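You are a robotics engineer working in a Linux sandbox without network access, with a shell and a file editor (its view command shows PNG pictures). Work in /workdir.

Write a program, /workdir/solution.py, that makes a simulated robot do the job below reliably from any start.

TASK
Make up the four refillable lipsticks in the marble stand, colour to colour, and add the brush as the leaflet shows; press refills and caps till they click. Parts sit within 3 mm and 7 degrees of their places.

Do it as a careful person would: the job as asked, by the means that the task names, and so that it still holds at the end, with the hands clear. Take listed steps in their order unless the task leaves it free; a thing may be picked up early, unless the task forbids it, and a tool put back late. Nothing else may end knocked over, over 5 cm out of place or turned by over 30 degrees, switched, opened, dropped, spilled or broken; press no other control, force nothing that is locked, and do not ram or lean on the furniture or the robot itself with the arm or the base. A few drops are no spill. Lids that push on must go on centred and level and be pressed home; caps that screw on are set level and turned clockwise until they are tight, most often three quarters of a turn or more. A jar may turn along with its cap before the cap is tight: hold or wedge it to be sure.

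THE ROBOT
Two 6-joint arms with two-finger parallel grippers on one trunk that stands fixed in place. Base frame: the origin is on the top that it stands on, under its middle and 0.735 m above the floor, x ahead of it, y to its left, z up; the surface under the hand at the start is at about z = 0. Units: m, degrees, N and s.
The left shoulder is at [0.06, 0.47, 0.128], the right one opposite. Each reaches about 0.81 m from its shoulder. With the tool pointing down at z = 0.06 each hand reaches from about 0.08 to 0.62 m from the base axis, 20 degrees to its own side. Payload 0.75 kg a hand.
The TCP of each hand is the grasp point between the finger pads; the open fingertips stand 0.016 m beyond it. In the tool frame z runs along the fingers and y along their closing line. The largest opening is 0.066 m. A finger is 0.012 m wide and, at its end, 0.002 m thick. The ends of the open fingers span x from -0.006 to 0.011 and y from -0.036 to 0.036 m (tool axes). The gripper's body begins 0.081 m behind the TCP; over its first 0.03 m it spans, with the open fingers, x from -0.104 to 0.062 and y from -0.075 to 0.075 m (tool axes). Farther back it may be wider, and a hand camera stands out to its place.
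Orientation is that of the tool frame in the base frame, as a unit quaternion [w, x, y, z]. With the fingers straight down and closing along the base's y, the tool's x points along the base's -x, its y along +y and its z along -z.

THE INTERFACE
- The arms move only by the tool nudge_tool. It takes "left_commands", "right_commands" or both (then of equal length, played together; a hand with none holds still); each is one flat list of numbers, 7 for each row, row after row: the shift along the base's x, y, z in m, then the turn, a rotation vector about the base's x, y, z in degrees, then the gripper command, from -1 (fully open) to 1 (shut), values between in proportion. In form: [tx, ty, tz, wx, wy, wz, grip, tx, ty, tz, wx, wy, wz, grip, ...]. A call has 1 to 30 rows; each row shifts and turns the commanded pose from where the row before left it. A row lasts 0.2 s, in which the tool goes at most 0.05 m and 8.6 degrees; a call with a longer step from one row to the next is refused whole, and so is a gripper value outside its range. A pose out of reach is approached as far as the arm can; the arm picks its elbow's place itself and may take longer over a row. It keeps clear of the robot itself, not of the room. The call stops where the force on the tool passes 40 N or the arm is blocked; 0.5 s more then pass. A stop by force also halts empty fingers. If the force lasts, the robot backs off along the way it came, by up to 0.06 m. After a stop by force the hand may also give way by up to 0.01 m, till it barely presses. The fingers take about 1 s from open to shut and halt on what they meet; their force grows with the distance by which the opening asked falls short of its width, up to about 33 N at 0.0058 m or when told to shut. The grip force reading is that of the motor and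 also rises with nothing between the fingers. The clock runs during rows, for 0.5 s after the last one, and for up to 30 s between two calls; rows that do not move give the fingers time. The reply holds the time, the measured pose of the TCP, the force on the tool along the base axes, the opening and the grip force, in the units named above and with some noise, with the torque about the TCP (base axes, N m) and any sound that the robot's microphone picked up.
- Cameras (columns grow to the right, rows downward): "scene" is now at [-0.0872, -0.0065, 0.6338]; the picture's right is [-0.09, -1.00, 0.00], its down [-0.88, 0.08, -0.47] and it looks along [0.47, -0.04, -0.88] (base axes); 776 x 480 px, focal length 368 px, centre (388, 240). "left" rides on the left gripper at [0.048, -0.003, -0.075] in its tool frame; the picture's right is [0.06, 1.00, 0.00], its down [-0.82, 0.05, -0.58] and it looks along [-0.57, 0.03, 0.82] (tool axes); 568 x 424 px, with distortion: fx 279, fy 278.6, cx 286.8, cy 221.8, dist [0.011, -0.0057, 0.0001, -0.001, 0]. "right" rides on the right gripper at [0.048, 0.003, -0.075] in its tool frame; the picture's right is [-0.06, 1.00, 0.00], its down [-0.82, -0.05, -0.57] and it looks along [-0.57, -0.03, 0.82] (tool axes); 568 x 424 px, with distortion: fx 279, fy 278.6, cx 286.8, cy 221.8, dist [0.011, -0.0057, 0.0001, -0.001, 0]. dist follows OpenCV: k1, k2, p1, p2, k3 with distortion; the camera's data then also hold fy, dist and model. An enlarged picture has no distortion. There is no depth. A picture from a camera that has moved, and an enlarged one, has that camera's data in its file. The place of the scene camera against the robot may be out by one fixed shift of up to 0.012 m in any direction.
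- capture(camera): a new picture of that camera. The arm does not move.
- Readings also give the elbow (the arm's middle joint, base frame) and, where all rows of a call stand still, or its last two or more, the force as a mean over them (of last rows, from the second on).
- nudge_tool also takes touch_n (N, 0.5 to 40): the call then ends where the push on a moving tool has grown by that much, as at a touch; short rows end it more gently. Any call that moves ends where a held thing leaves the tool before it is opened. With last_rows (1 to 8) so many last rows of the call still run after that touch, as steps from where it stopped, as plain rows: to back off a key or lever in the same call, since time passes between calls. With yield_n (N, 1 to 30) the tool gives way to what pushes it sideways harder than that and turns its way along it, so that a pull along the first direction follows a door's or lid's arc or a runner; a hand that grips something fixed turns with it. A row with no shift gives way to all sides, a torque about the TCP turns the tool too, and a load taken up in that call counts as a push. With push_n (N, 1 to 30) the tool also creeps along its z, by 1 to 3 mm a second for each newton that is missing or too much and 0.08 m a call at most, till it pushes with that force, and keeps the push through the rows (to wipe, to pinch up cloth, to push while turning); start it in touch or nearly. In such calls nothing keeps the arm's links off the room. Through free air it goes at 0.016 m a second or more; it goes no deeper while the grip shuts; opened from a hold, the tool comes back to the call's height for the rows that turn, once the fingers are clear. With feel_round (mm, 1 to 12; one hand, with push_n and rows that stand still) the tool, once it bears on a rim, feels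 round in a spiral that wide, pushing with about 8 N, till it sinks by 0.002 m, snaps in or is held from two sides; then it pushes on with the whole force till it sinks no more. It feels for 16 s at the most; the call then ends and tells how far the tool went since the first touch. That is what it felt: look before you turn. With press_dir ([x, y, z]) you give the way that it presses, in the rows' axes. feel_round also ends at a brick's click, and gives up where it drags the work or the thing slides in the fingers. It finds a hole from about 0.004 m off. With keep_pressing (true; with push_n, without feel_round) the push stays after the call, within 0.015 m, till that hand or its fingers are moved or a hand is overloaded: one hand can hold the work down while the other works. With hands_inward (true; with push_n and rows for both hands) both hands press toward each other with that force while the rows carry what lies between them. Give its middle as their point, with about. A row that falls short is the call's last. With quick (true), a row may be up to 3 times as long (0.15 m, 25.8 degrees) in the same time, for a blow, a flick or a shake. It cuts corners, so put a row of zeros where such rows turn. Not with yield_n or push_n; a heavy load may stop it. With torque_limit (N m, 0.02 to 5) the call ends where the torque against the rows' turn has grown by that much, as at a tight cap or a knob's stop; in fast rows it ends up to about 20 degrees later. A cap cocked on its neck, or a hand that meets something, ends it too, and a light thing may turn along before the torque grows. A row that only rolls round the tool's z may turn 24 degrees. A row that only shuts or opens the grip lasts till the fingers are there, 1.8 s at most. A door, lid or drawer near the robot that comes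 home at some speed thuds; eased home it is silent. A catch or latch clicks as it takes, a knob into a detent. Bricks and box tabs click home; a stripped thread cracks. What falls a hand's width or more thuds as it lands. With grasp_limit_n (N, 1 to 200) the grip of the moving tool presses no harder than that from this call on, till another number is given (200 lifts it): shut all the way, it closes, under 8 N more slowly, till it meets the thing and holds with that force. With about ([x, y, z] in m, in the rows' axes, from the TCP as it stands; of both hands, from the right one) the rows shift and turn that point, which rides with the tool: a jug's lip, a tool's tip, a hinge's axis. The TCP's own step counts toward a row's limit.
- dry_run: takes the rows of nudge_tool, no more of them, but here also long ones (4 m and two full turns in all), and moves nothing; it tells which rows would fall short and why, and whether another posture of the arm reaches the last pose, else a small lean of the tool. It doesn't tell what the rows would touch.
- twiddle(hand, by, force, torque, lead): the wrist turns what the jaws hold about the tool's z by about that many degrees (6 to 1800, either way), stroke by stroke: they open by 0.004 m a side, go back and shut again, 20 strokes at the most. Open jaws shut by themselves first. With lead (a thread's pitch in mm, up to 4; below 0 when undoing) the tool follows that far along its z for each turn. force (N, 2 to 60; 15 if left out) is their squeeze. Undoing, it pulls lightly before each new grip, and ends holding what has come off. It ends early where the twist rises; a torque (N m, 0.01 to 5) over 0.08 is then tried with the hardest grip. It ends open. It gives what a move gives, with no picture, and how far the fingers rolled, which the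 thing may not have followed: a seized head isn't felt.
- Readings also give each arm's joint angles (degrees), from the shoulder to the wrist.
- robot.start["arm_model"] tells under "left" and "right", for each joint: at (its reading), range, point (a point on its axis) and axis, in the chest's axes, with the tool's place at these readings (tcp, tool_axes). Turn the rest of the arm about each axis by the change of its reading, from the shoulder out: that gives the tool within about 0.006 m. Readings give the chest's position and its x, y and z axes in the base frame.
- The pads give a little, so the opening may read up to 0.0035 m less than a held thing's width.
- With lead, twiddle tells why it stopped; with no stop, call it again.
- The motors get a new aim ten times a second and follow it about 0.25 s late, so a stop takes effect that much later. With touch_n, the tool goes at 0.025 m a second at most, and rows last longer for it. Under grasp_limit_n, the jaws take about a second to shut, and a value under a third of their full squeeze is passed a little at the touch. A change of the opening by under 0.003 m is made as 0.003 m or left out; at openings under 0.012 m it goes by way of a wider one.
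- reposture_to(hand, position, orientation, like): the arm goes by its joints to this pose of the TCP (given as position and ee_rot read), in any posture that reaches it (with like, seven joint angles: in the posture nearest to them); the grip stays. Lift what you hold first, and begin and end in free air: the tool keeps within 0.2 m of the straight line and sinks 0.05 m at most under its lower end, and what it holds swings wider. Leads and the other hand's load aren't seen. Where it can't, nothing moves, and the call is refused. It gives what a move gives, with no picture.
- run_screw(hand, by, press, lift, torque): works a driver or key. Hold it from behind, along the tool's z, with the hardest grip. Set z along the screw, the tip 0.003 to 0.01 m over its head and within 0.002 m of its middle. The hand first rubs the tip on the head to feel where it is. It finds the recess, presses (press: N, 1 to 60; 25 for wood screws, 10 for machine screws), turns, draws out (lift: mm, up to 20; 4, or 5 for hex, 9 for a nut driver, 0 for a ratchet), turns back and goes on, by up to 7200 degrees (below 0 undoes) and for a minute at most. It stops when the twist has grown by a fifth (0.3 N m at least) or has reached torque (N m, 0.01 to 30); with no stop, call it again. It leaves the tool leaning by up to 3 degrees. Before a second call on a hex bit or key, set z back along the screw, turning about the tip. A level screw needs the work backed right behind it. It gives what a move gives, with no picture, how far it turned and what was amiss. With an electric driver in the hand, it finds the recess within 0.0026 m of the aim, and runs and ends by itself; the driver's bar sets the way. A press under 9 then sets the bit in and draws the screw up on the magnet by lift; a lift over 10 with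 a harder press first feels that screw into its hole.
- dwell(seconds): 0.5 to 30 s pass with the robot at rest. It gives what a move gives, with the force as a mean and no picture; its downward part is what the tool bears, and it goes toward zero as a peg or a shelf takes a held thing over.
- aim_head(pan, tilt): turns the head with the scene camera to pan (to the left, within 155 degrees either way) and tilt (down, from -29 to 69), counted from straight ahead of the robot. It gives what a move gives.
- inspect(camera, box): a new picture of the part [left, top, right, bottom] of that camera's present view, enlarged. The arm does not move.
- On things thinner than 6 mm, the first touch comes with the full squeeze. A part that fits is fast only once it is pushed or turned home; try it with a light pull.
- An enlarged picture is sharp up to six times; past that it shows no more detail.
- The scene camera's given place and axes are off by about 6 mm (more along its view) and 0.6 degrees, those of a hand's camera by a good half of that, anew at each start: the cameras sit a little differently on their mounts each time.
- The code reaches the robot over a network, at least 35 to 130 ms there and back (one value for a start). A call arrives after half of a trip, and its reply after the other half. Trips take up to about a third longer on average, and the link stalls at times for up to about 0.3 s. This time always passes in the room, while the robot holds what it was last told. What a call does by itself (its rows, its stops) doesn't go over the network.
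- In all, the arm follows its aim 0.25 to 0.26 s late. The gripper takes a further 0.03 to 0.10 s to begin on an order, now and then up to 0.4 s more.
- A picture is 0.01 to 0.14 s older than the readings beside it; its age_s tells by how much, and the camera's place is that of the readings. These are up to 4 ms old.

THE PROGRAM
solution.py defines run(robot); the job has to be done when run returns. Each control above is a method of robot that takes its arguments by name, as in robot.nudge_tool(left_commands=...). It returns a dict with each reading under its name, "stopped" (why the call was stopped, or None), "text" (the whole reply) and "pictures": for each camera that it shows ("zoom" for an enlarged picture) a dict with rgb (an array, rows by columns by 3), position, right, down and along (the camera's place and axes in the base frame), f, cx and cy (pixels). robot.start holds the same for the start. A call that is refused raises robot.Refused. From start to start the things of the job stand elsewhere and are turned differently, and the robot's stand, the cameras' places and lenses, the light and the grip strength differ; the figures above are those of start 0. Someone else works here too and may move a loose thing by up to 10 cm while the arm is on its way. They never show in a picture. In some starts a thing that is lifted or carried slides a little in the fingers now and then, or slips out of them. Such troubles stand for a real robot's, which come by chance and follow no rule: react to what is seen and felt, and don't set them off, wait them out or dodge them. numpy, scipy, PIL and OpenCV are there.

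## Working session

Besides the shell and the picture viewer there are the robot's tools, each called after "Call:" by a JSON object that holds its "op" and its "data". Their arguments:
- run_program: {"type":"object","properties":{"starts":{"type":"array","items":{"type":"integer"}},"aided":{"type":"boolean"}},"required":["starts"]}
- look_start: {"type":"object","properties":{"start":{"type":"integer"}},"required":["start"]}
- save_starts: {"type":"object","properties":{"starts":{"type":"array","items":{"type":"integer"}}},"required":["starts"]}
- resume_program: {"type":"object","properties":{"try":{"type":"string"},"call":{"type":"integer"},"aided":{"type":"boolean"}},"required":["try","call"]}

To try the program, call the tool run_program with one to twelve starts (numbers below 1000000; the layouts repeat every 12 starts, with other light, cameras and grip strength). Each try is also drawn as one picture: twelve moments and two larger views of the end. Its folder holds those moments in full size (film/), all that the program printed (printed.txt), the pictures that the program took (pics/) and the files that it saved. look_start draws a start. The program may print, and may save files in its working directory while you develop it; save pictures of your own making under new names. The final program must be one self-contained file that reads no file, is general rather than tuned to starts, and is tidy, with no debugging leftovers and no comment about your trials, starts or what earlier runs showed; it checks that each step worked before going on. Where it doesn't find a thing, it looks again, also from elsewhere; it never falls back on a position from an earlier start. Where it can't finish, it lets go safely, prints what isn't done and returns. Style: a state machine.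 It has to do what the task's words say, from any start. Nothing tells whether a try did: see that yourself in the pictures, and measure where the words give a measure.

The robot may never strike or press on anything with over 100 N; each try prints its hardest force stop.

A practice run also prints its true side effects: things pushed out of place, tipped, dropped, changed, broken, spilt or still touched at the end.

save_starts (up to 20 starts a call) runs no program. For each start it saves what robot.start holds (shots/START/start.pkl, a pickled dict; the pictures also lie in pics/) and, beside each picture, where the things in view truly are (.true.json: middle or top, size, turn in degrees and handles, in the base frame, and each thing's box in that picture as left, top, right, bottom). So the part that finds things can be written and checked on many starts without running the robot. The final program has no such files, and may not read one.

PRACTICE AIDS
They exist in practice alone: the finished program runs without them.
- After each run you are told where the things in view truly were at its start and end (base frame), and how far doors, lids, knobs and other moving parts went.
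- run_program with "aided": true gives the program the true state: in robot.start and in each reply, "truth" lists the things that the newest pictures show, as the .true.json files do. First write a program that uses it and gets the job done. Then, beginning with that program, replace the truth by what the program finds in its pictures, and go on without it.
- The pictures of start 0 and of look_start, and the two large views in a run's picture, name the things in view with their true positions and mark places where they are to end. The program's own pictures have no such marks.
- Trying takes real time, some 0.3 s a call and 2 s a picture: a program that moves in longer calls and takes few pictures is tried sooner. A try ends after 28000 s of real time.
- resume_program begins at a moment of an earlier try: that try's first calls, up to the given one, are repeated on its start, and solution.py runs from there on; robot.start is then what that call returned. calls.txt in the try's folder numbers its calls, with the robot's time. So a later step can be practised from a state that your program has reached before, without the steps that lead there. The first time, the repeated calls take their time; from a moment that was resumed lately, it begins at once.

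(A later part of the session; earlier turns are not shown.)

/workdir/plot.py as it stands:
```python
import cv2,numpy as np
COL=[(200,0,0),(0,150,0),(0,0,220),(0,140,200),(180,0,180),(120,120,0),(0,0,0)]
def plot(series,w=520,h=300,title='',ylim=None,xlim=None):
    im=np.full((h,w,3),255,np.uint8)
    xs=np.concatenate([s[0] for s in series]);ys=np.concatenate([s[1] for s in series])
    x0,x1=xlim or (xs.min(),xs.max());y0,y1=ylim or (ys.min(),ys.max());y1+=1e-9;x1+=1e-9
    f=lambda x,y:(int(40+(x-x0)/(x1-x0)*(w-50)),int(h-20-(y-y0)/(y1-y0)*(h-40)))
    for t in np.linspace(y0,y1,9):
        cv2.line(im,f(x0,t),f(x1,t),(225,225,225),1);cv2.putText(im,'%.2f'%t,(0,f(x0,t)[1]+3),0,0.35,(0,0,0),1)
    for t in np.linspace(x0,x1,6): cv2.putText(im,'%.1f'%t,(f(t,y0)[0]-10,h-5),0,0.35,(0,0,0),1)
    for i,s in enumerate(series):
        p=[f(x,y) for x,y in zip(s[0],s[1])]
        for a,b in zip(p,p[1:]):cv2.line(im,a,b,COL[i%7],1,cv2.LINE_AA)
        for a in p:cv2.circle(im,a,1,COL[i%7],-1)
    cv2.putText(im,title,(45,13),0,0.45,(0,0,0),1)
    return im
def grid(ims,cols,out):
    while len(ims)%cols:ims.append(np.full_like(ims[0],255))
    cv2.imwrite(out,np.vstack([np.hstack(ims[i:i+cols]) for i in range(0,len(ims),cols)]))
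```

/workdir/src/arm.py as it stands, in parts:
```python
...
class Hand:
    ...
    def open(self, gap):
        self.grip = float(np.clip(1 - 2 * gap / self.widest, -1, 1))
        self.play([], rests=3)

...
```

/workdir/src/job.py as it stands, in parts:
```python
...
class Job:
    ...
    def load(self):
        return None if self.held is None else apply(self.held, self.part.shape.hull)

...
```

```bash
cd /workdir && cat src/job.py src/devlog.py dev.py show.py
```

```text
# ---------------------------------------------------------------- the job

class Upset(Exception):
    """A move ended early, or the part has left the fingers."""


class Job:
    """A state machine: each state is a method that returns the next one, or None at the end."""

    most_tries = 6

    def __init__(self, robot):
        self.robot = robot
        self.hands = [Hand(robot, name) for name in ("left", "right")]
        self.hand = self.part = self.grip = self.held = self.stand = self.easel = None
        self.parts, below = [], [None] * 4
        for kind, sockets in (("case", (3, 2, 1, 0)), ("refill", (0, 1, 2, 3)), ("cap", (3, 2, 1, 0))):
            for socket in sockets:
                below[socket] = Part(kind, socket, below[socket])
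                self.parts.append(below[socket])
        self.parts.append(Part("brush", 4))
        self.surveys = self.checks = 0

    def run(self):
        state = self.prepare
        while state:
            log(self, state.__name__)  #DEV
            try:
                state = state()
            except Upset as upset:
                log(self, 'UPSET', upset)  #DEV
                state = self.recover

    # ------------------------------------------------------------ what is known of the table

    def placed(self):
        return [part for part in self.parts if part.pose is not None]

    def solids(self, but=None):
        """Everything that a hand must keep clear of."""
        solids = [Solid(shift((FLOOR - 1) * Z), 1, 2), Solid(pose(rot(-14 * DEG * Y), 0), 0.7, 0.055)]
        solids += [Solid(shift(hand.chain.points[0] * [1, 1, 0]), 0.2, 0.06) for hand in self.hands]
        if self.stand is not None:
            solids.append(Solid(self.stand @ shift(-STAND.height * Z), STAND.height, half=STAND.half_size))
        if self.easel is not None:
            solids.append(Solid(self.easel @ pose(rot(30 * DEG * Y), 0) @ shift(0.04 * X), 0.31, half=(0.05, 0.215)))
        return solids + [Solid(part.pose, part.shape.length, part.shape.radius) for part in self.placed() if part is not but]

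    def raised(self, T, load=None):
        """The pose over T at which the hand, and its load (points in the tool's frame), clear every part."""
        tops = [apply(part.pose, part.shape.hull)[:, 2].max() for part in self.placed()]
        points = np.vstack([GRIPPER, Fingers.middle] + ([] if load is None else [load]))
        return shift(max(max(tops + [0.05]) + 0.02 - apply(T, points)[:, 2].min(), 0) * Z) @ T

    def move_stand(self, stand):
        self.stand = pose(rot(Z * heading(stand[:3, 0])), [*stand[:2, 3], STAND.height])
        for part in self.parts:
            if part.seated:
                part.pose = part.place(self.stand)

    def on_stand(self, place):
        return (np.abs(apply(inv(self.stand), place)[:2]) < STAND.half_size).all()

    def is_free(self, place):
        """Whether a place is neither taken by a known part nor part of the leaflet's pictures."""
        back, side, _ = (-1, 0, 0) if self.easel is None else apply(inv(self.easel), place)
        return (back < -0.01 or abs(side) > 0.22 + 0.5 * back) and all(
            Solid(part.pose, part.shape.length, part.shape.radius).distance(place) > 4 * MM for part in self.placed())

    # ------------------------------------------------------------ moving and looking

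    def load(self):
        return None if self.held is None else apply(self.held, self.part.shape.hull)

    def check(self, stopped):
        if stopped or self.held is not None and self.hand.gap < self.part.shape.radius:
            raise Upset(stopped)

    def travel(self, goal):
        """Rise over everything, and cross to above the goal by the roomiest way."""
        hand = self.hand
        up, over = self.raised(hand.tool, self.load()), self.raised(goal, self.load())
        if up[2, 3] > hand.tool[2, 3] + 3 * MM:
            self.check(hand.move(up))
        solids, best = self.solids(), (np.inf, None)
        for bow in (0 * X, 0.04 * X, 0.04 * Z, -0.04 * X, 0.08 * X, 0.06 * (X + Z)):
            path = hand.path(over, bow=bow)
            cost = max(crowding(hand.as_true(hand.chain.forward(q)[0]), hand.gap, solids)
                       + shortfall(q[2], 20 * DEG, 35 * DEG) for q in path) + norm(bow)
            best = min(best, (cost, path), key=lambda option: option[0])
            if cost < 0.15:
                break
        log(self, 'travel', 'cost %.2f' % best[0], bow)  #DEV
        self.check(hand.follow(best[1]))

    def park(self):
        """Take the working hand to its side of the table, out of every camera's way."""
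        if self.hand:
            self.travel(pose(DOWN, [0.24, 0.4 * np.sign(self.hand.chain.points[0, 1]), 0.22]))
            self.hand = None

    def take_up(self, hand):
        if hand is not self.hand:
            self.park()
            self.hand = hand

    def blockers(self, hand, tool, gap, held=None, part=None):
        """What hides the stand from the hand's camera at this pose of the tool, in the camera's frame."""
        bodies = [apply(hand.mount, hull) for hull in Fingers(gap).hulls]
        if held is not None:
            bodies.append(apply(hand.mount @ held, part.shape.hull))
        return bodies + [apply(hand.mount @ inv(tool) @ other.pose, other.shape.hull) for other in self.parts if other.seated]

    def look(self):
        view = self.hand.look()
        view.hide(apply(self.hand.mount, hull) for hull in Fingers(self.hand.gap + 2 * MM).hulls)
        return view

    def see_stand(self, view):
        """Correct the hand's readings by the stand, or the stand's place if that has changed. Tells if it was found."""
        hand, fingers = self.hand, view.hidden
        view.hide(self.blockers(hand, hand.tool, hand.gap + 2 * MM, self.held, self.part))
        T, score = find_stand(view, inv(hand.camera) @ self.stand, 40 * MM)
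        log(self, 'stand', '%.2f' % score, view=view, T=T)  #DEV
        view.hidden = fingers
        if score < 0.35:
            return False
        seen, near = hand.camera @ T, apply(inv(self.stand), hand.tool[:3, 3]) * [1, 1, 0]
        if hand.calibrated and (norm((apply(seen, near) - apply(self.stand, near))[:2]) > 12 * MM
                                or angle(seen[:3, 0] * [1, 1, 0], self.stand[:3, 0]) > 5 * DEG):
            self.move_stand(seen)
        hand.locate(self.stand @ inv(T))
        return True

    def see_held(self, view):
        """Measure how the part sits in the fingers, where it may have slid or swung. Tells if it was found."""
        hand, shape = self.hand, self.part.shape
        before, frame = hand.mount @ self.held, hand.mount[:3, :3]
        T, share = view.locate(shape, before, 3 * MM, 6 * MM, trust([5, 1, 5], [1, 3, 1], frame))
        if share < 0.65:
            pads = apply(hand.mount, 8 * MM * Z)
            starts = [nudged(before, np.r_[-slide * before[:3, 2], turn * DEG * frame[:, 1]], pads)
                      for slide in np.arange(-10, 21, 10) * MM for turn in range(-40, 41, 8)]
            starts.sort(key=lambda start: -view.match(shape, start, 3 * MM)[0])
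            for start in starts[:4]:
                found = view.locate(shape, start, 4 * MM, 8 * MM, trust([8, 1, 8], [1, 8, 1], frame))
                T, share = max((T, share), found, key=lambda fit: fit[1])
        log(self, 'held', '%.2f' % share, twist(inv(hand.mount) @ T, self.held) / U, view=view, T=T)  #DEV
        if share > 0.4:
            self.held = inv(hand.mount) @ T
        return share > 0.4

    def overview(self):
        """The table as the head's camera sees it, with that camera's pose corrected by the stand; None without it."""
        self.park()
        pan, tilt = ((0, 67), (10, 62), (-10, 69), (25, 66), (-25, 66))[self.surveys % 5]
        self.surveys += 1
        self.robot.aim_head(pan=pan, tilt=tilt)
        picture = stitch([self.robot.inspect(camera="scene", box=[left, top, left + 323, top + 200])["pictures"]["zoom"]
                          for top in (40, 238) for left in (66, 387)])
        view = View(picture)
        stand = spot_stand(view, view.given)
        if stand is None:
            return None, None
        self.move_stand(stand)
        return View(picture, marble_white(view, inv(view.given) @ stand)), shift((STAND.height - stand[2, 3]) * Z) @ view.given

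    def seek(self, view, camera, ways):
        """Look for the missing parts, resting in these ways, wherever their colours show. The best fits go first."""
        found = []
        for part in self.parts:
            if part.pose is None and (ways is None or part.marker != GOLD):
                for place in spots_of(view, camera, part.marker, self.is_free):
                    floor = STAND.height if self.on_stand(place) else FLOOR
                    found.append((*sight(view, camera, part.shape, place, floor, 0.35 * part.shape.length + 10 * MM, ways), part))
        for score, P, part in sorted(found, key=lambda fit: -fit[0]):
            if score > 0.55 and part.pose is None and self.is_free(apply(P, part.shape.middle)):
                part.pose = P
                log(self, 'found', part.name, '%.2f' % score, part.middle / MM, P[:3, 2])  #DEV

    def best_place(self, hand, part, held):
        """The cost of the best way to bring the part home as it is held, and the tool's orientation for it."""
        solids, gap, options = self.solids(part), 2 * part.shape.radius + 10 * MM, []
        for spin in np.arange(0, 360, 15) * DEG:
            T = part.place(self.stand) @ pose(rot(Z * spin), 0) @ inv(held)
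            options.append((crowding(T, gap, solids) + strain(hand, self.raised(T, apply(held, part.shape.hull))), T))
        best = (np.inf, None)
        for cost, T in sorted(options, key=lambda option: option[0])[:10]:
            near = shift((part.kind.mouths[0] - part.kind.home + 8 * MM) * Z) @ T
            back = hand.mount @ inv(near) @ self.stand
            hand.lens.hide(self.blockers(hand, near, 2 * part.shape.radius, held, part))
            shown = hand.lens.shows(apply(back, STAND.edges(inv(back)[:3, 3])[:, :3])).sum()
            best = min(best, (cost + strain(hand, T) + shortfall(shown, 40, 200), T[:3, :3]), key=lambda option: option[0])
        return best

    def goal(self, height):
        """The tool's pose that holds the part upright over its socket, with its foot at this height."""
        R = swing(self.facing @ self.held[:3, 2], Z) @ self.facing
        return pose(R, self.part.place(self.stand, height)[:3, 3] - R @ self.held[:3, 3])

    def foot(self):
        """The held part's foot, from the middle of its socket."""
        return apply(self.hand.tool, self.held[:3, 3]) - self.part.place(self.stand, 0)[:3, 3]

    def push(self, depth):
        """Ask the hand down by this much. Returns the force that it then meets."""
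        hand = self.hand
        stopped = hand.follow([hand.chain.solve(hand.as_read(shift(-depth * Z) @ hand.tool), hand.q)])
        self.idle = min(self.idle, hand.force[2])
        log(self, 'push', self.foot() / MM, hand.force, stopped, hand.clicked)  #DEV
        self.check(stopped)
        return hand.force[2] - self.idle

    def ease(self):
        """Take back what the arm was asked to go beyond the part's seat."""
        lag = max(self.hand.force[2] - self.idle, 0) / 1250
        self.hand.play([np.r_[lag / 4 * Z, 0, 0, 0]] * 4)
        log(self, 'ease', self.foot() / MM, self.hand.force)  #DEV

    # ------------------------------------------------------------ states

    def prepare(self):
        """Draw both hands back to their sides, and measure where their fingers are in their cameras."""
        for hand in self.hands:
            self.hand = hand
            self.check(hand.move(pose(DOWN, [0.22, hand.tool[1, 3], 0.24])))
            self.park()
            for turn in (0, 30, -30, 60):
                if turn:
                    hand.move(pose(rot(Z * turn * DEG) @ DOWN, hand.tool[:3, 3]))
                mount, share = find_fingers(hand.look((130, 100, 430, 324)), hand.mount, hand.gap)
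                if share > 0.7:
                    hand.mount = mount
                    break
        return self.survey

    def survey(self):
        """Find the stand, the leaflet and every loose part with the head's camera."""
        for _ in range(5):
            view, camera = self.overview()
            if view is None:
                continue
            if self.easel is None:
                self.easel = spot_easel(view, camera)
            for part in self.placed():
                if not part.seated:
                    score, P = sight(view, camera, part.shape, part.middle, 0, 15 * MM, part.ways())
                    part.pose = P if score > 0.55 else None
            if not any(part.tries for part in self.parts):
                self.seek(view, camera, [np.eye(4)])
            self.seek(view, camera, None)
            if len(self.placed()) == len(self.parts):
                break
        return self.finish if self.stand is None else self.choose

    def choose(self):
        """Take the next part of the leaflet's order, and plan which hand takes it, and how."""
        ready = [part for part in self.parts if not part.done and part.tries < self.most_tries
                 and (part.below is None or part.below.done)]
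        if not ready:
            return self.inspect
        part = self.part = ready[0]
        part.tries += 1
        if part.pose is None:
            part.tries += 1
            return self.survey
        solids, best = self.solids(part), (np.inf, None, None)
        for hand in self.hands:
            if norm((part.middle - hand.chain.points[0])[:2]) < 0.65:
                for lean_cost, grips in part.grips():
                    if lean_cost < best[0]:
                        costs = [sum(crowding(way, 2 * part.shape.radius + 18 * MM, solids) for way in (T, T @ FAR))
                                 + strain(hand, T) + strain(hand, self.raised(T @ FAR)) for T in part.pose @ grips]
                        grip = grips[np.argmin(costs)]
                        cost = lean_cost + min(costs) + self.best_place(hand, part, inv(grip))[0]
                        best = min(best, (cost, hand, grip), key=lambda option: option[0])
        cost, hand, self.grip = best
        log(self, 'plan', part.name, 'cost %.2f' % cost, hand and hand.name, hand and 'lean %.0f' % (angle(self.grip[:3, 2], -Z) / DEG))  #DEV
        if cost > 12:
            part.pose = None
            return self.choose
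        self.take_up(hand)
        return self.approach if hand.calibrated else self.calibrate

    def calibrate(self):
        """Show the stand to the hand's camera, which tells where the hand truly is."""
        hand = self.hand
        self.travel(pose(rot(Z * np.pi / 2) @ self.stand[:3, :3] @ DOWN, self.stand[:3, 3] + 0.1 * Z))
        view = self.look()
        if not self.see_stand(view):
            return self.survey
        hand.white, hand.calibrated = marble_white(view, inv(hand.camera) @ self.stand), True
        return self.approach

    def approach(self):
        """Close in on the part along the fingers, looking twice on the way."""
        hand, part = self.hand, self.part
        hand.open(2 * part.shape.radius + 18 * MM)
        self.travel(part.pose @ self.grip @ FAR)
        for back, radius in ((FAR, 30 * MM), (NEAR, 6 * MM)):
            self.check(hand.move(part.pose @ self.grip @ back, stride=15 * MM))
            score, P = sight(self.look(), hand.camera, part.shape, part.middle, 0, radius, part.ways(), rise=5)
            log(self, 'part', '%.2f' % score, twist(P, part.pose) / U, view=hand.view, T=inv(hand.camera) @ P)  #DEV
            if score < 0.55:
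                part.pose, part.seated = None, False
                return self.survey
            part.pose = pose(swing(part.pose[:3, 2], P[:3, 2]) @ part.pose[:3, :3], P[:3, 3])
        return self.grasp

    def grasp(self):
        hand, part = self.hand, self.part
        self.check(hand.move(part.pose @ self.grip @ shift(-3 * MM * Z), stride=6 * MM))
        hand.settle(part.pose @ self.grip, 1.5 * MM, tries=4)
        log(self, 'at', twist(hand.tool, part.pose @ self.grip) / U)  #DEV
        self.idle, held = hand.force[2], inv(hand.tool) @ part.pose
        hand.shut()
        log(self, 'shut', hand.gap / MM, hand.reply[hand.name + '_gripper_force'])  #DEV
        if not -4 * MM < hand.gap - 2 * part.shape.radius < 2 * MM:
            raise Upset("the part is not between the fingers")
        self.held = shift(-apply(held, part.kind.grip * Z)[1] * Y) @ held
        if part.seated:
            return self.press
        part.pose = None
        return self.carry

    def carry(self):
        """Lift the part, see how it is held, and take it over its socket."""
        hand = self.hand
        self.check(hand.move(shift(12 * MM * Z) @ hand.tool, stride=6 * MM))
        self.check(hand.move(self.raised(hand.tool, self.load())))
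        self.see_held(self.look())
        cost, self.facing = self.best_place(hand, self.part, self.held)
        self.travel(self.goal(self.part.kind.mouths[0] + 20 * MM))
        log(self, 'over', 'cost %.2f' % cost, hand.q / DEG)  #DEV
        self.entries = 0
        return self.align

    def align(self):
        """Bring the part's foot just over its seat, by pictures of both."""
        hand, mouth = self.hand, self.part.kind.mouths[0]
        for _ in range(5):
            view, before = self.look(), self.foot()
            if not (self.see_held(view) and self.see_stand(view)):
                return self.reconsider
            log(self, 'foot', before / MM, self.foot() / MM)  #DEV
            if norm(self.foot()[:2]) < 4 * MM and self.foot()[2] < mouth + 14 * MM:
                break
            if norm(self.foot()[:2]) > 15 * MM:
                self.travel(self.goal(mouth + 20 * MM))
            else:
                self.check(hand.move(self.goal(mouth + 9 * MM), stride=10 * MM))
        self.idle = hand.force[2]
        return self.insert

    def reconsider(self):
        """The stand or the part wasn't made out: rise, find the stand again with the head's camera, and come back."""
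        hand = self.hand
        self.part.tries += 1
        if self.part.tries >= self.most_tries:
            return self.put_down
        self.overview()
        self.hand = hand
        return self.carry

    def insert(self):
        """Let the part down into its seat in short steps; back out and aim anew if it meets anything on the way."""
        hand, kind = self.hand, self.part.kind
        for mouth in kind.mouths:
            self.check(hand.move(self.goal(mouth + 4 * MM), stride=5 * MM))
            hand.settle(self.goal(mouth + 3 * MM), 0.7 * MM, self.held[:3, 3])
            log(self, 'settled', self.foot() / MM, len(hand.log)); hand.log.clear()  #DEV
        hand.clicked = False
        for _ in range(20):
            left = self.foot()[2] - kind.home
            if left < 4 * MM or hand.clicked:
                return self.press
            if self.push(np.clip(left - 2 * MM, 3 * MM, 6 * MM)) > 7:
                break
        if self.foot()[2] < (kind.mouths[-1] + kind.home) / 2:
            return self.press
        self.entries += 1
        self.ease()
        self.check(hand.move(self.goal(kind.mouths[0] + 10 * MM), stride=5 * MM))
        return self.align if self.entries < 5 else self.put_down

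    def press(self):
        """Press a refill or cap till it clicks; set a case or the brush on the bottom of its hole."""
        hand, kind = self.hand, self.part.kind
        force = hand.force[2] - self.idle
        for _ in range(16):
            if hand.clicked or force > (28 if kind.clicks else 5) or self.foot()[2] < kind.home - 7 * MM:
                break
            force = self.push(3 * MM)
        self.ease()
        return self.release

    def release(self):
        """Let go, draw back, and see that the part stands in its place."""
        hand, part = self.hand, self.part
        hand.open(2 * part.shape.radius + 10 * MM)
        self.held, part.seated, part.pose = None, True, part.place(self.stand)
        self.check(hand.move(hand.tool @ shift(-40 * MM * Z), stride=10 * MM))
        view = self.look()
        self.see_stand(view)
        score, P = refine(view, hand.camera, part.shape, part.pose, 3, 3)
        miss = apply(P, part.shape.middle) - part.middle
        log(self, 'check', part.name, '%.2f' % score, twist(P, part.pose) / U, hand.clicked, view=view, T=inv(hand.camera) @ P)  #DEV
        part.done = hand.clicked if part.kind.clicks else score > 0.5 and norm(miss) < 5 * MM
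        if not part.done and score < 0.5:
            part.pose, part.seated = None, False
            return self.survey
        return self.choose

    def put_down(self):
        return self.finish

    def recover(self):
        """After a bump or a slip: go on with the part if it is still held, else rise and look for it."""
        hand = self.hand
        self.upsets = getattr(self, 'upsets', 0) + 1
        if self.upsets > 8:
            return None
        if self.held is not None and hand.gap > self.part.shape.radius:
            return self.carry
        self.held = None
        hand.open(2 * self.part.shape.radius + 18 * MM)
        hand.move(shift(0.04 * Z) @ hand.tool)
        return self.survey

    def inspect(self):
        view, camera = self.overview()
        for part in self.parts[8:]:  #DEV
            if part.seated:  #DEV
                score, P = refine(view, camera, part.shape, part.pose, 1, 3)  #DEV
                log(self, 'final', part.name, '%.2f' % score, twist(P, part.pose) / U)  #DEV
        return self.finish

    def finish(self):
        self.park()
        left = [part.name for part in self.parts if not part.done]
        print("Not done: " + ", ".join(left) if left else "All four lipsticks are made up and the brush is in place.")


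def run(robot):
    Job(robot).run()

import pickle, time
np.set_printoptions(precision=1, suppress=True, linewidth=250, formatter={'float_kind': lambda v: '%.1f' % v})
U = np.array([MM, MM, MM, DEG, DEG, DEG])
LOG = open('log.txt', 'w'); RECS = []; T0 = time.time()
def log(job, tag, *things, view=None, T=None):
    hand = job.hand or job.hands[0]
    text = '%d %.0f %s %s' % (job.robot.n, job.robot.clock, tag, ' '.join(str(t) for t in things))
    if view is not None:
        RECS.append(dict(tag=tag, n=job.robot.last_pic, hand=hand.name, part=job.part and job.part.name, T=T, tool=hand.tool, reading=hand.reading, mount=hand.mount, gap=hand.gap, white=hand.white,
                         held=job.held, stand=job.stand, hidden=np.packbits(view.hidden), truth=job.robot.truth, text=text,
                         parts=[(p.name, p.pose, p.seated) for p in job.parts]))
    LOG.write(text + '\n'); LOG.flush()
class Counted:
    def __init__(self, robot): self.r, self.n, self.start, self.clock, self.last_pic, self.truth = robot, 0, robot.start, 0, 0, None
    def __getattr__(self, name):
        f = getattr(self.r, name)
        if name == 'Refused': return f
        def call(**k):
            r = f(**k); self.n += 1; self.clock = r.get('clock', self.clock)
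            if r.get('pictures'): self.last_pic, self.truth = self.n, r.get('truth')
            heard = [l for l in r['text'].split('\n') if name != 'inspect' and not l.startswith(('clock', 'left_', 'right_', 'chest', 'head ')) and 'allow a turn' not in l]
            if r.get('stopped') or heard: LOG.write('%d ! %s %s\n' % (self.n, r.get('stopped'), heard))
            return r
        return call
_run = run
def run(robot):
    try: _run(Counted(robot))
    finally:
        for r in RECS: r['hidden'] = __import__('zlib').compress(r['hidden'].tobytes())
        pickle.dump(RECS, open('recs.pkl', 'wb')); print('real %.0f s' % (time.time() - T0))
import pickle,json,glob,os,sys,time
for _f in ('geom','shapes','vision','find','arm','plan','job'):
    if os.path.exists(f'/workdir/src/{_f}.py'): exec(compile(open(f'/workdir/src/{_f}.py').read(),f'src/{_f}.py','exec'))
np.set_printoptions(precision=2,suppress=True,linewidth=200)
U=np.array([MM,MM,MM,DEG,DEG,DEG])
def qR(q): return Rotation.from_quat([q[1],q[2],q[3],q[0]]).as_matrix()
def drawv(view,s=1.5,trace=None,text=''):
    im=cv2.resize(view.rgb[...,::-1],None,fx=s,fy=s,interpolation=cv2.INTER_CUBIC)
    px,w=trace or getattr(view,'trace',([],[]))
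    for p,k in zip(px,w):
        cv2.circle(im,tuple(int(v) for v in np.round(np.clip((p+0.5)*s-0.5,-9999,9999)*16)),16,(0,255,0) if k>0.4 else (255,0,255),-1,cv2.LINE_AA,4)
    cv2.putText(im,text,(3,im.shape[0]-6),0,0.5,(0,255,255),1,cv2.LINE_AA)
    return im
from plot import *
def loadpic(f):
    d=json.load(open(f[:-4]+'.json'));d['rgb']=cv2.imread(f)[...,::-1].copy();return d
def truth_of(k):
    tr=json.load(open(f'/workdir/shots/{k%12}/pics/000_scene.true.json'))
    return tr if isinstance(tr,list) else tr['things']
import zlib
def recs(run): 
    return pickle.load(open(glob.glob(f'/workdir/runs/{run}*/recs.pkl')[0],'rb'))
def rec_view(run,r):
    d=glob.glob(f'/workdir/runs/{run}*')[0]
    v=View(loadpic(pic_file(d,r['n'])),r['white'])
    v.hidden=np.unpackbits(np.frombuffer(zlib.decompress(r['hidden']),np.uint8))[:v.hidden.size].reshape(v.hidden.shape)
    return v
def rec_shape(r):
    if r['tag']=='stand': return STAND
    n=r['part'].split();return shape_of(n[-1],COLOURS.index(n[0]) if len(n)>1 else 4)
def overlay(v,shape,T,crop=None,size=300,text='',dots=True):
    t=shape.edges(inv(T)[:3,3]);p=apply(T,t[:,:3]);px=v.project(p[v.shows(p)])
    im=np.clip(v.rgb[...,::-1].astype(float)*1.0,0,255).astype(np.uint8)
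    if crop:
        m=v.project(apply(T,shape.middle));s=size/crop;M=np.array([[s,0,size/2-m[0]*s],[0,s,size/2-m[1]*s]]);sz=(size,size)
    else: s=size/568;M=np.array([[s,0,0],[0,s,0]]);sz=(size,int(424*s))
    im=cv2.warpAffine(im,M,sz,flags=cv2.INTER_CUBIC)
    for q in px*s+M[:,2]:
        if dots: cv2.circle(im,tuple(int(x) for x in np.round(q*16)),12,(0,255,0),-1,cv2.LINE_AA,4)
    cv2.putText(im,text,(3,im.shape[0]-6),0,0.45,(0,255,255),1,cv2.LINE_AA);return im
def pic_file(d,n):
    calls=[l.split() for l in open(d+'/calls.txt')]
    k=sum(1 for c in calls if c[-1]=='inspect' and int(c[0])<=n)
    return sorted(glob.glob(d+'/pics/*_zoom.png'),key=lambda f:int(os.path.basename(f).split('_')[0]))[k-1]
from dev import *
run=sys.argv[1];crop=int(sys.argv[2]);want=sys.argv[3:]
ims=[]
for r in recs(run):
    if f"{r['n']}{r['tag'][0]}" in want:
        ims.append(overlay(rec_view(run,r),rec_shape(r),r['T'],crop or None,300 if crop else 520,' '.join(r['text'].split()[0:1]+r['text'].split()[2:5])))
grid(ims,5 if crop else 3,'v/m.png')
```

```bash
cd /workdir && cut -c1-170 runs/014*/log.txt | head -220
```

```text
0 0 prepare 
1 2 travel cost 0.00 [0.0 0.0 0.0]
4 7 travel cost 0.00 [0.0 0.0 0.0]
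6 10 survey 
11 11 found petal cap 0.90 [245.4 286.6 27.3] [-0.0 0.0 1.0]
11 11 found coral refill 0.89 [71.1 -223.2 32.1] [-0.0 0.0 1.0]
11 11 found coral cap 0.87 [182.5 289.9 27.3] [-0.0 0.0 1.0]
11 11 found coral case 0.85 [125.7 192.9 18.6] [-0.0 -0.0 1.0]
11 11 found petal refill 0.82 [157.9 -311.5 31.9] [-0.0 0.0 1.0]
11 11 found ruby cap 0.81 [244.7 199.8 26.9] [-0.0 0.0 1.0]
11 11 found ruby refill 0.80 [155.1 -238.9 31.9] [-0.0 0.0 1.0]
11 11 found plum refill 0.80 [73.3 -295.2 31.8] [-0.0 -0.0 1.0]
11 11 found ruby case 0.71 [59.7 284.2 18.3] [-0.0 -0.0 1.0]
11 11 found plum cap 0.71 [184.1 203.4 27.1] [-0.0 -0.0 1.0]
11 11 found petal case 0.66 [60.7 198.2 18.9] [-0.0 -0.0 1.0]
11 11 found plum case 0.59 [120.4 281.7 18.2] [-0.0 -0.0 1.0]
11 11 found brush 0.88 [230.8 -290.3 8.9] [-0.2 -1.0 0.0]
11 11 choose 
11 11 plan plum case cost 0.54 left lean 7
11 11 calibrate 
11 11 travel cost 0.00 [0.0 0.0 0.0]
13 37 stand 0.75
13 37 approach 
14 40 travel cost 0.00 [0.0 0.0 0.0]
17 44 part 0.45 [5.5 -4.6 -2.6 -0.8 0.3 -0.7]
17 44 survey 
17 44 travel cost 0.00 [0.0 0.0 0.0]
23 50 found plum case 0.63 [121.1 282.5 18.3] [-0.0 -0.0 1.0]
23 50 choose 
23 50 plan plum case cost 0.53 left lean 7
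23 50 approach 
24 58 travel cost 0.00 [0.0 0.0 0.0]
27 63 part 0.48 [4.6 -5.5 -2.1 -0.4 0.7 -0.6]
27 63 survey 
27 63 travel cost 0.00 [0.0 0.0 0.0]
33 69 found plum case 0.60 [119.8 280.5 18.3] [-0.0 -0.0 1.0]
33 69 choose 
33 69 plan plum case cost 0.55 left lean 7
33 69 approach 
34 75 travel cost 0.00 [0.0 0.0 0.0]
37 80 part 0.47 [6.3 -3.8 -2.3 -0.4 0.9 -0.5]
37 80 survey 
37 80 travel cost 0.00 [0.0 0.0 0.0]
43 86 found plum case 0.64 [121.1 283.7 18.3] [-0.0 -0.0 1.0]
43 86 choose 
43 86 plan plum case cost 0.53 left lean 7
43 86 approach 
44 95 travel cost 0.00 [0.0 0.0 0.0]
47 101 part 0.48 [4.5 -6.7 -1.7 -0.4 1.0 -0.3]
47 101 survey 
47 101 travel cost 0.00 [0.0 0.0 0.0]
53 107 found plum case 0.64 [118.7 279.7 18.1] [-0.0 -0.0 1.0]
53 107 choose 
53 107 plan plum case cost 0.55 left lean 7
53 107 approach 
54 116 travel cost 0.00 [0.0 0.0 0.0]
57 122 part 0.39 [6.6 -1.9 -1.6 -0.9 0.7 -0.1]
57 122 survey 
57 122 travel cost 0.00 [0.0 0.0 0.0]
63 127 found plum case 0.56 [122.4 284.6 18.7] [-0.0 0.0 1.0]
63 127 choose 
63 127 plan plum case cost 0.54 left lean 7
63 127 approach 
64 136 travel cost 0.00 [0.0 0.0 0.0]
67 142 part 0.43 [1.9 -5.8 -2.5 0.8 -0.8 0.8]
67 142 survey 
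67 142 travel cost 0.00 [0.0 0.0 0.0]
73 147 found plum case 0.62 [121.1 282.5 18.4] [-0.0 -0.0 1.0]
73 147 choose 
73 147 plan petal case cost 0.31 left lean 0
73 147 approach 
74 156 travel cost 0.00 [0.0 0.0 0.0]
77 162 part 0.68 [4.7 -9.1 -4.5 1.8 0.4 2.2]
79 164 part 0.40 [-1.8 2.8 0.6 1.1 -0.1 1.1]
79 164 survey 
80 166 travel cost 0.00 [0.0 0.0 0.0]
86 172 found petal case 0.64 [60.0 197.5 18.9] [-0.0 -0.0 1.0]
86 172 choose 
86 172 plan petal case cost 0.31 left lean 0
86 172 approach 
87 180 travel cost 0.00 [0.0 0.0 0.0]
90 186 part 0.71 [6.3 -6.5 -4.5 0.4 0.4 0.7]
92 188 part 0.54 [-1.9 1.8 1.0 0.6 0.3 0.9]
92 188 survey 
93 189 travel cost 0.00 [0.0 0.0 0.0]
99 196 found petal case 0.62 [61.3 200.7 19.2] [-0.0 0.0 1.0]
99 196 choose 
99 196 plan petal case cost 0.31 left lean 0
99 196 approach 
100 205 travel cost 0.00 [0.0 0.0 0.0]
103 211 part 0.63 [5.3 -9.7 -4.7 1.4 -0.2 1.4]
105 213 part 0.56 [-1.7 2.3 1.0 0.2 0.2 0.5]
105 213 grasp 
107 216 at [0.7 -0.2 0.6 -0.0 0.0 0.1]
108 218 shut 22.7 32.9
108 218 carry 
111 221 held 0.84 [-0.2 -0.2 -2.9 0.5 0.8 -0.0]
111 221 travel cost 0.00 [0.0 0.0 0.0]
112 224 over cost 0.70 [79.8 31.6 69.1 -5.4 81.4 1.7]
112 224 align 
113 224 held 0.87 [0.3 0.1 -0.1 0.1 0.7 -0.0]
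113 224 stand 0.89
113 224 foot [2.8 -0.9 46.0] [2.4 2.9 44.4]
115 226 held 0.81 [0.2 0.1 0.1 -0.0 0.5 0.0]
115 226 stand 0.88
115 226 foot [-1.6 1.4 10.0] [0.2 1.4 10.3]
115 226 insert 
116 228 settled [-0.0 0.1 2.9] 3
117 229 push [-0.0 -0.3 -1.8] [0.6 -1.3 1.5] None False
118 230 push [-0.0 -0.3 -6.2] [0.8 -0.6 3.8] None False
119 231 push [-0.2 -1.1 -10.4] [1.4 -2.0 2.5] None False
119 231 press 
120 233 push [-0.2 -1.2 -13.4] [1.3 -1.5 6.7] None False
121 234 ease [-0.1 -1.2 -13.4] [1.1 -0.7 1.0]
121 234 release 
124 238 stand 0.86
124 238 check petal case 0.59 [1.2 -2.9 -6.0 1.5 -0.7 -0.0] False
124 238 choose 
124 238 plan petal case cost 0.62 right lean 0
125 242 travel cost 0.00 [0.0 0.0 0.0]
126 246 calibrate 
126 246 travel cost 0.00 [0.0 0.0 0.0]
128 250 stand 0.86
128 250 approach 
129 252 travel cost 0.00 [0.0 0.0 0.0]
132 256 part 0.52 [0.1 1.1 -4.4 0.4 0.1 0.0]
132 256 survey 
132 256 travel cost 0.00 [0.0 0.0 0.0]
138 262 found petal case 0.59 [149.5 -23.0 40.7] [-0.0 0.0 1.0]
138 262 choose 
138 262 plan petal case cost 0.31 right lean 0
138 262 approach 
139 270 travel cost 0.00 [0.0 0.0 0.0]
142 276 part 0.61 [7.8 6.2 -16.3 0.4 0.7 0.2]
144 277 part 0.16 [-0.7 0.8 0.4 1.5 0.1 -0.0]
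144 277 survey 
145 279 travel cost 0.00 [0.0 0.0 0.0]
151 284 found petal case 0.61 [154.2 -21.1 41.1] [-0.0 -0.0 1.0]
151 284 choose 
151 284 plan petal case cost 0.31 right lean 0
151 284 approach 
152 294 travel cost 0.00 [0.0 0.0 0.0]
155 299 part 0.57 [3.0 3.9 -16.0 0.5 1.3 1.5]
157 301 part 0.16 [-0.3 2.6 -4.9 1.0 0.8 1.7]
157 301 survey 
158 302 travel cost 0.00 [0.0 0.0 0.0]
164 307 found petal case 0.64 [154.8 -19.8 40.7] [-0.0 -0.0 1.0]
164 307 choose 
164 307 plan coral case cost 0.31 left lean 0
164 307 approach 
165 317 travel cost 0.00 [0.0 0.0 0.0]
168 321 part 0.85 [2.4 -1.6 -2.1 1.2 0.2 1.6]
170 323 part 0.83 [-0.9 0.0 -0.0 1.8 -0.6 1.5]
170 323 grasp 
172 326 at [-0.3 1.1 -0.4 0.4 0.1 -0.2]
173 328 shut 22.7 33.1
173 328 carry 
176 331 held 0.90 [-0.0 0.1 -0.8 0.2 1.6 -0.0]
176 331 travel cost 0.00 [0.0 0.0 0.0]
177 333 over cost 0.52 [77.6 21.6 84.6 -4.4 75.0 4.5]
177 333 align 
178 333 held 0.89 [0.2 0.1 -0.1 0.0 0.4 -0.0]
178 333 stand 0.84
178 333 foot [0.5 1.1 47.7] [-0.0 -0.7 47.7]
180 336 held 0.97 [0.3 -0.2 -0.1 0.5 0.5 -0.0]
180 336 stand 0.81
180 336 foot [0.3 0.2 10.2] [0.9 0.7 10.2]
180 336 insert 
186 ! stopped in row 2 (left hand): the held thing left the tool; the commanded pose is now the measured one ['stopped in row 2 (left hand): the held thing left the tool;
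186 343 settled [-0.3 -11.8 8.2] 7
187 344 push [-0.3 -11.8 8.2] [-0.4 -1.3 11.2] None False
187 344 UPSET None
187 344 recover 
189 348 survey 
189 348 travel cost 0.00 [0.0 0.0 0.0]
195 353 found coral case 0.71 [161.3 22.2 38.0] [0.6 -0.8 -0.0]
195 353 choose 
195 353 plan coral case cost 33.07 right lean 43
195 353 choose 
195 353 survey 
200 361 found coral case 0.72 [162.5 25.5 37.9] [0.6 -0.8 -0.0]
200 361 choose 
200 361 plan coral case cost 29.61 right lean 43
200 361 choose 
200 361 survey 
205 372 found coral case 0.63 [161.4 22.0 37.9] [0.9 -0.5 -0.0]
205 372 choose 
205 372 plan ruby case cost 0.37 left lean 0
205 372 approach 
206 380 travel cost 0.00 [0.0 0.0 0.0]
209 386 part 0.76 [9.1 -8.7 2.4 0.3 -1.4 -0.4]
211 388 part 0.75 [-2.5 1.4 2.1 -0.3 0.2 -0.7]
211 388 grasp 
213 391 at [0.1 0.1 0.2 -0.0 -0.3 0.1]
214 393 shut 22.4 32.6
214 393 carry 
217 396 held 0.83 [0.2 -0.3 -4.5 0.9 -1.7 0.0]
217 396 travel cost 0.00 [0.0 0.0 0.0]
218 398 over cost 3.05 [76.2 15.9 94.0 -5.3 74.5 -1.9]
218 398 align 
219 398 held 0.92 [0.1 -0.0 -0.4 0.7 -0.3 0.0]
219 398 stand 0.78
219 398 foot [-1.3 1.4 48.7] [0.2 -0.7 48.7]
221 401 held 0.93 [0.4 0.2 -0.3 -0.4 0.5 -0.0]
221 401 stand 0.62
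221 401 foot [-0.1 1.7 9.5] [-5.3 3.7 8.4]
223 403 held 0.91 [-0.1 -0.1 0.3 0.3 0.2 0.0]
223 403 stand 0.70
223 403 foot [1.0 -0.7 8.3] [2.1 -2.4 9.6]
223 403 insert 
225 405 settled [0.1 0.4 2.7] 4
226 407 push [0.2 0.3 -3.5] [0.0 -0.2 2.2] None False
227 408 push [0.4 0.1 -8.9] [0.7 -0.6 1.1] None False
227 408 press 
228 409 push [0.4 -0.1 -9.8] [0.3 -0.1 9.5] None False
229 411 ease [-0.0 0.4 -9.4] [1.0 -3.4 -2.9]
229 411 release 
232 414 stand 0.75
232 414 check ruby case 0.71 [0.5 0.0 -3.6 0.4 1.3 0.0] False
232 414 choose 
```

```bash
cd /workdir && cat t.py; ls v/*.pkl; ls runs/014*/ ; cat runs/014*/printed.txt | head -20; python3 -c "
import json
t=json.load(open('shots/0/pics/000_scene.true.json'))
t=t if isinstance(t,list) else t['things']
for x in t: print(x)
" | cut -c1-260
```

```text
from dev import *
NAMES={'case':'lipstick case','refill':'lipstick refill','cap':'refill case cap'}
class Fake:
    def __init__(s,k): s.start=pickle.load(open(f'shots/{k}/start.pkl','rb'))
def log(*a,**k): pass
import dev;dev.log=log
def setup(k):
    J=Job(Fake(k));tr=truth_of(k)
    st=tr[0];J.move_stand(pose(rot(Z*st['yaw']*DEG),st['centre']))
    e=[t for t in tr if 'leaflet' in t['name']][0];Re=rot(Z*(e['yaw']+90)*DEG);J.easel=pose(Re,np.r_[e['centre'][:2],0]-Re@X*0.0865)
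    for p in J.parts:
        if p.name=='brush':
            t=[t for t in tr if 'brush' in t['name']][0];R=rot(Z*(t['yaw']-90)*DEG)@rot(Y*np.pi/2);p.pose=pose(R,t['centre']-R@p.shape.middle)
        else:
            t=[t for t in tr if t['name']==NAMES[p.name.split()[1]]][p.socket];p.pose=shift([*t['centre'][:2],0.004])
    J.take_up=lambda h:setattr(J,'hand',h)
    return J
if __name__=='__main__':
  for k in map(int,sys.argv[1:]):
    J=setup(k);out=[];t0=time.time()
    for _ in range(13):
        J.choose();p,h=J.part,J.hand
        if p.pose is None: out.append(p.name+' FAIL');p.done=True;continue
        qp=h.chain.posture(p.pose@J.grip)[0]/DEG;J.held=inv(J.grip);P=p.pose;p.pose=None
        c,J.facing=J.best_place(h,p,J.held);q=h.chain.posture(J.raised(J.goal(p.kind.mouths[0]),J.load()))[0]/DEG
        lean=np.arcsin(-J.held[0,2]*-1)/DEG
        out.append('%s%d %s l%.0f q6 %.0f>%.0f q3 %.0f c%.1f'%(p.name.split()[-1][:3],p.socket,h.name[0],lean,qp[5],q[5],q[2],c))
        p.pose=p.place(J.stand);p.seated=p.done=True;J.held=None
    print(k,'%.0fs'%(time.time()-t0),' | '.join(out))
v/mos10.pkl
v/mos11.pkl
v/mos2.pkl
v/mos6.pkl
calls.txt
film
film.png
log.txt
pics
printed.txt
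recs.pkl
solution.py
Not done: plum case, petal case, coral case, coral refill, petal refill, plum refill, plum cap, petal cap, coral cap, brush
real 556 s
{'name': 'marble stand', 'centre': [0.15, -0.011, 0.013], 'size': [0.25, 0.07, 0.026], 'yaw': -98.0, 'tilt': 0, 'foot_top_z': [0.0, 0.026], 'box': [308, 262, 453, 311]}
{'name': 'lipstick case', 'centre': [0.058, 0.287, 0.019], 'size': [0.024, 0.024, 0.03], 'yaw': -88.0, 'tilt': 0, 'foot_top_z': [0.004, 0.034], 'box': [190, 344, 213, 363]}
{'name': 'lipstick case', 'centre': [0.123, 0.197, 0.019], 'size': [0.024, 0.024, 0.03], 'yaw': -88.0, 'tilt': 0, 'foot_top_z': [0.004, 0.034], 'box': [252, 300, 271, 319]}
{'name': 'lipstick case', 'centre': [0.059, 0.202, 0.019], 'size': [0.024, 0.024, 0.03], 'yaw': -88.0, 'tilt': 0, 'foot_top_z': [0.004, 0.034], 'box': [245, 338, 265, 357]}
{'name': 'lipstick case', 'centre': [0.118, 0.284, 0.019], 'size': [0.024, 0.024, 0.03], 'yaw': -88.0, 'tilt': 0, 'foot_top_z': [0.004, 0.034], 'box': [197, 307, 219, 326]}
{'name': 'short lip brush', 'centre': [0.225, -0.282, 0.017], 'size': [0.01, 0.01, 0.126], 'yaw': -10.0, 'tilt': 90, 'foot_top_z': [0.011, 0.023], 'box': [486, 231, 553, 240]}
{'name': 'lipstick refill', 'centre': [0.154, -0.234, 0.032], 'size': [0.017, 0.017, 0.056], 'yaw': -100.0, 'tilt': 0, 'foot_top_z': [0.004, 0.06], 'box': [498, 261, 514, 279]}
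{'name': 'refill case cap', 'centre': [0.241, 0.203, 0.028], 'size': [0.024, 0.024, 0.047], 'yaw': -88.0, 'tilt': 0, 'foot_top_z': [0.004, 0.051], 'box': [250, 235, 271, 257]}
{'name': 'lipstick refill', 'centre': [0.07, -0.219, 0.032], 'size': [0.017, 0.017, 0.056], 'yaw': -50.0, 'tilt': 0, 'foot_top_z': [0.004, 0.06], 'box': [500, 309, 517, 326]}
{'name': 'refill case cap', 'centre': [0.18, 0.293, 0.028], 'size': [0.024, 0.024, 0.047], 'yaw': -88.0, 'tilt': 0, 'foot_top_z': [0.004, 0.051], 'box': [194, 270, 219, 292]}
{'name': 'lipstick refill', 'centre': [0.156, -0.306, 0.032], 'size': [0.017, 0.017, 0.056], 'yaw': 0.0, 'tilt': 0, 'foot_top_z': [0.004, 0.06], 'box': [536, 257, 554, 275]}
{'name': 'refill case cap', 'centre': [0.242, 0.289, 0.028], 'size': [0.024, 0.024, 0.047], 'yaw': -88.0, 'tilt': 0, 'foot_top_z': [0.004, 0.051], 'box': [201, 238, 225, 261]}
{'name': 'lipstick refill', 'centre': [0.072, -0.29, 0.032], 'size': [0.017, 0.017, 0.056], 'yaw': 50.0, 'tilt': 0, 'foot_top_z': [0.004, 0.06], 'box': [540, 304, 561, 321]}
{'name': 'refill case cap', 'centre': [0.181, 0.207, 0.028], 'size': [0.024, 0.024, 0.047], 'yaw': -88.0, 'tilt': 0, 'foot_top_z': [0.004, 0.051], 'box': [245, 265, 267, 288]}
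{'name': 'refill leaflet', 'centre': [0.523, 0.021, 0.133], 'size': [0.42, 0.193, 0.265], 'yaw': -94.0, 'tilt': 0, 'foot_top_z': [0.0, 0.265], 'box': [230, 0, 465, 170]}
{'name': 'case tray', 'centre': [0.15, 0.246, 0.008], 'size': [0.2, 0.27, 0.016], 'yaw': -88.0, 'tilt': 0, 'foot_top_z': [0.0, 0.016], 'box': [165, 226, 295, 388]}
```

```bash
cd /workdir && cut -c1-170 runs/014*/log.txt | tail -n +221 | grep -vE " (travel|approach|grasp|carry|align|insert|choose) ?" | head -150; python3 -c "
import json
t=json.load(open('shots/0/pics/000_scene.true.json'))
t=t if isinstance(t,list) else t['things']
for x in t[16:]: print(x)
" | cut -c1-260
```

```text
232 414 plan ruby refill cost 0.56 right lean 14
238 428 part 0.77 [0.5 6.5 2.4 1.4 1.4 0.7]
240 429 part 0.77 [0.3 -0.4 0.0 -0.6 0.3 0.4]
242 432 at [-1.0 -0.5 -0.8 -0.2 -0.1 0.2]
243 434 shut 15.4 32.8
246 437 held 0.93 [-0.1 -0.1 0.0 -0.1 -0.5 0.0]
247 441 over cost 0.37 [75.3 39.5 54.3 11.3 79.1 -54.2]
248 441 held 0.90 [-0.0 -0.1 -0.0 0.6 -0.1 -0.1]
248 441 stand 0.71
248 441 foot [0.9 0.1 41.6] [1.5 -5.0 40.8]
250 443 held 0.92 [-0.2 -0.1 1.0 -0.1 0.4 0.0]
250 443 stand 0.75
250 443 foot [0.2 1.8 29.1] [0.3 1.9 28.5]
253 447 settled [-0.5 0.3 21.4] 5
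254 448 push [0.2 0.2 15.7] [1.3 2.6 5.6] None False
255 449 push [0.3 1.3 15.8] [1.7 2.5 10.9] None False
256 451 ease [-0.1 -1.6 15.7] [-0.7 -5.2 1.2]
258 452 held 0.92 [-0.0 -0.1 0.3 0.4 0.2 -0.1]
258 452 stand 0.74
258 452 foot [0.2 1.6 29.9] [-0.1 1.9 29.6]
259 454 settled [-0.4 -0.3 21.7] 1
260 456 push [-0.5 -0.8 16.3] [-0.3 1.2 2.5] None False
261 457 push [0.1 -0.5 9.7] [0.4 1.8 1.5] None False
262 458 push [0.7 -0.6 2.8] [1.7 6.4 6.6] None False
262 458 press 
263 459 push [0.9 0.0 2.8] [0.3 4.1 6.1] None False
264 460 push [0.9 0.7 2.7] [0.5 1.9 8.6] None False
265 461 push [1.1 1.1 2.6] [0.3 3.3 10.6] None False
266 462 push [1.1 1.7 2.4] [1.0 0.9 12.5] None False
267 464 push [1.3 1.9 2.3] [0.8 -0.2 14.9] None False
268 465 push [1.2 2.0 2.2] [0.7 0.2 16.0] None False
269 ! None ['heard: snap']
269 466 push [1.2 1.8 1.4] [1.4 -1.3 17.8] None True
270 468 ease [0.7 -0.3 1.5] [-1.9 -5.0 2.5]
270 468 release 
273 471 stand 0.73
273 471 check ruby refill 0.64 [0.1 -0.6 -0.2 0.2 0.5 0.0] True
273 471 plan ruby cap cost 0.03 left lean 0
279 483 part 0.80 [-4.7 -3.6 2.5 -0.3 0.1 -0.2]
281 485 part 0.72 [0.9 -0.6 0.8 0.6 0.3 -0.0]
283 488 at [-0.1 -0.6 -0.4 0.0 0.2 -0.0]
284 490 shut 22.7 33.1
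287 493 held 0.93 [2.8 0.3 -4.6 -0.7 4.1 0.0]
288 495 over cost 0.04 [75.7 9.4 96.9 -4.6 71.4 -23.0]
289 495 held 0.89 [-0.1 -0.0 0.2 0.1 0.1 -0.0]
289 495 stand 0.63
289 495 foot [0.1 0.9 74.7] [-0.6 0.6 75.2]
291 497 held 0.93 [0.1 -0.2 -0.3 0.2 -0.1 -0.0]
291 497 stand 0.70
291 497 foot [1.2 0.5 67.6] [1.7 0.3 68.1]
294 501 settled [-0.2 0.0 61.0] 5
296 503 settled [-0.1 -0.1 47.8] 2
297 504 push [0.2 -0.7 42.2] [0.6 -0.1 2.1] None False
298 506 push [0.1 -0.2 36.1] [0.1 -1.2 2.0] None False
299 507 push [0.0 0.4 30.3] [-0.1 -1.4 1.2] None False
300 508 push [-0.1 -0.1 24.4] [-0.1 -1.8 2.6] None False
301 509 push [-0.4 1.0 18.6] [-0.3 -0.5 2.2] None False
301 509 press 
302 510 push [0.2 0.1 18.2] [-1.1 -0.7 5.7] None False
303 511 push [0.3 -1.0 18.3] [-1.8 0.2 9.0] None False
304 ! None ['heard: snap']
304 513 push [0.2 -1.5 16.8] [-1.0 1.8 13.3] None True
305 514 ease [-0.3 0.8 17.1] [0.0 -0.5 -0.2]
305 514 release 
308 517 stand 0.80
308 517 check ruby cap 0.82 [0.0 0.7 -2.6 0.6 0.5 0.0] True
308 517 plan brush cost 23.38 right lean 43
308 517 survey 
315 524 found brush 0.87 [230.7 -290.2 8.8] [-0.2 -1.0 0.0]
315 524 plan brush cost 17.54 right lean 43
315 524 survey 
320 534 found brush 0.86 [231.3 -289.0 8.9] [-0.2 -1.0 0.0]
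320 534 inspect 
325 543 final ruby cap 0.82 [1.6 0.8 -0.5 -0.4 -1.2 -0.0]
325 543 finish 
```

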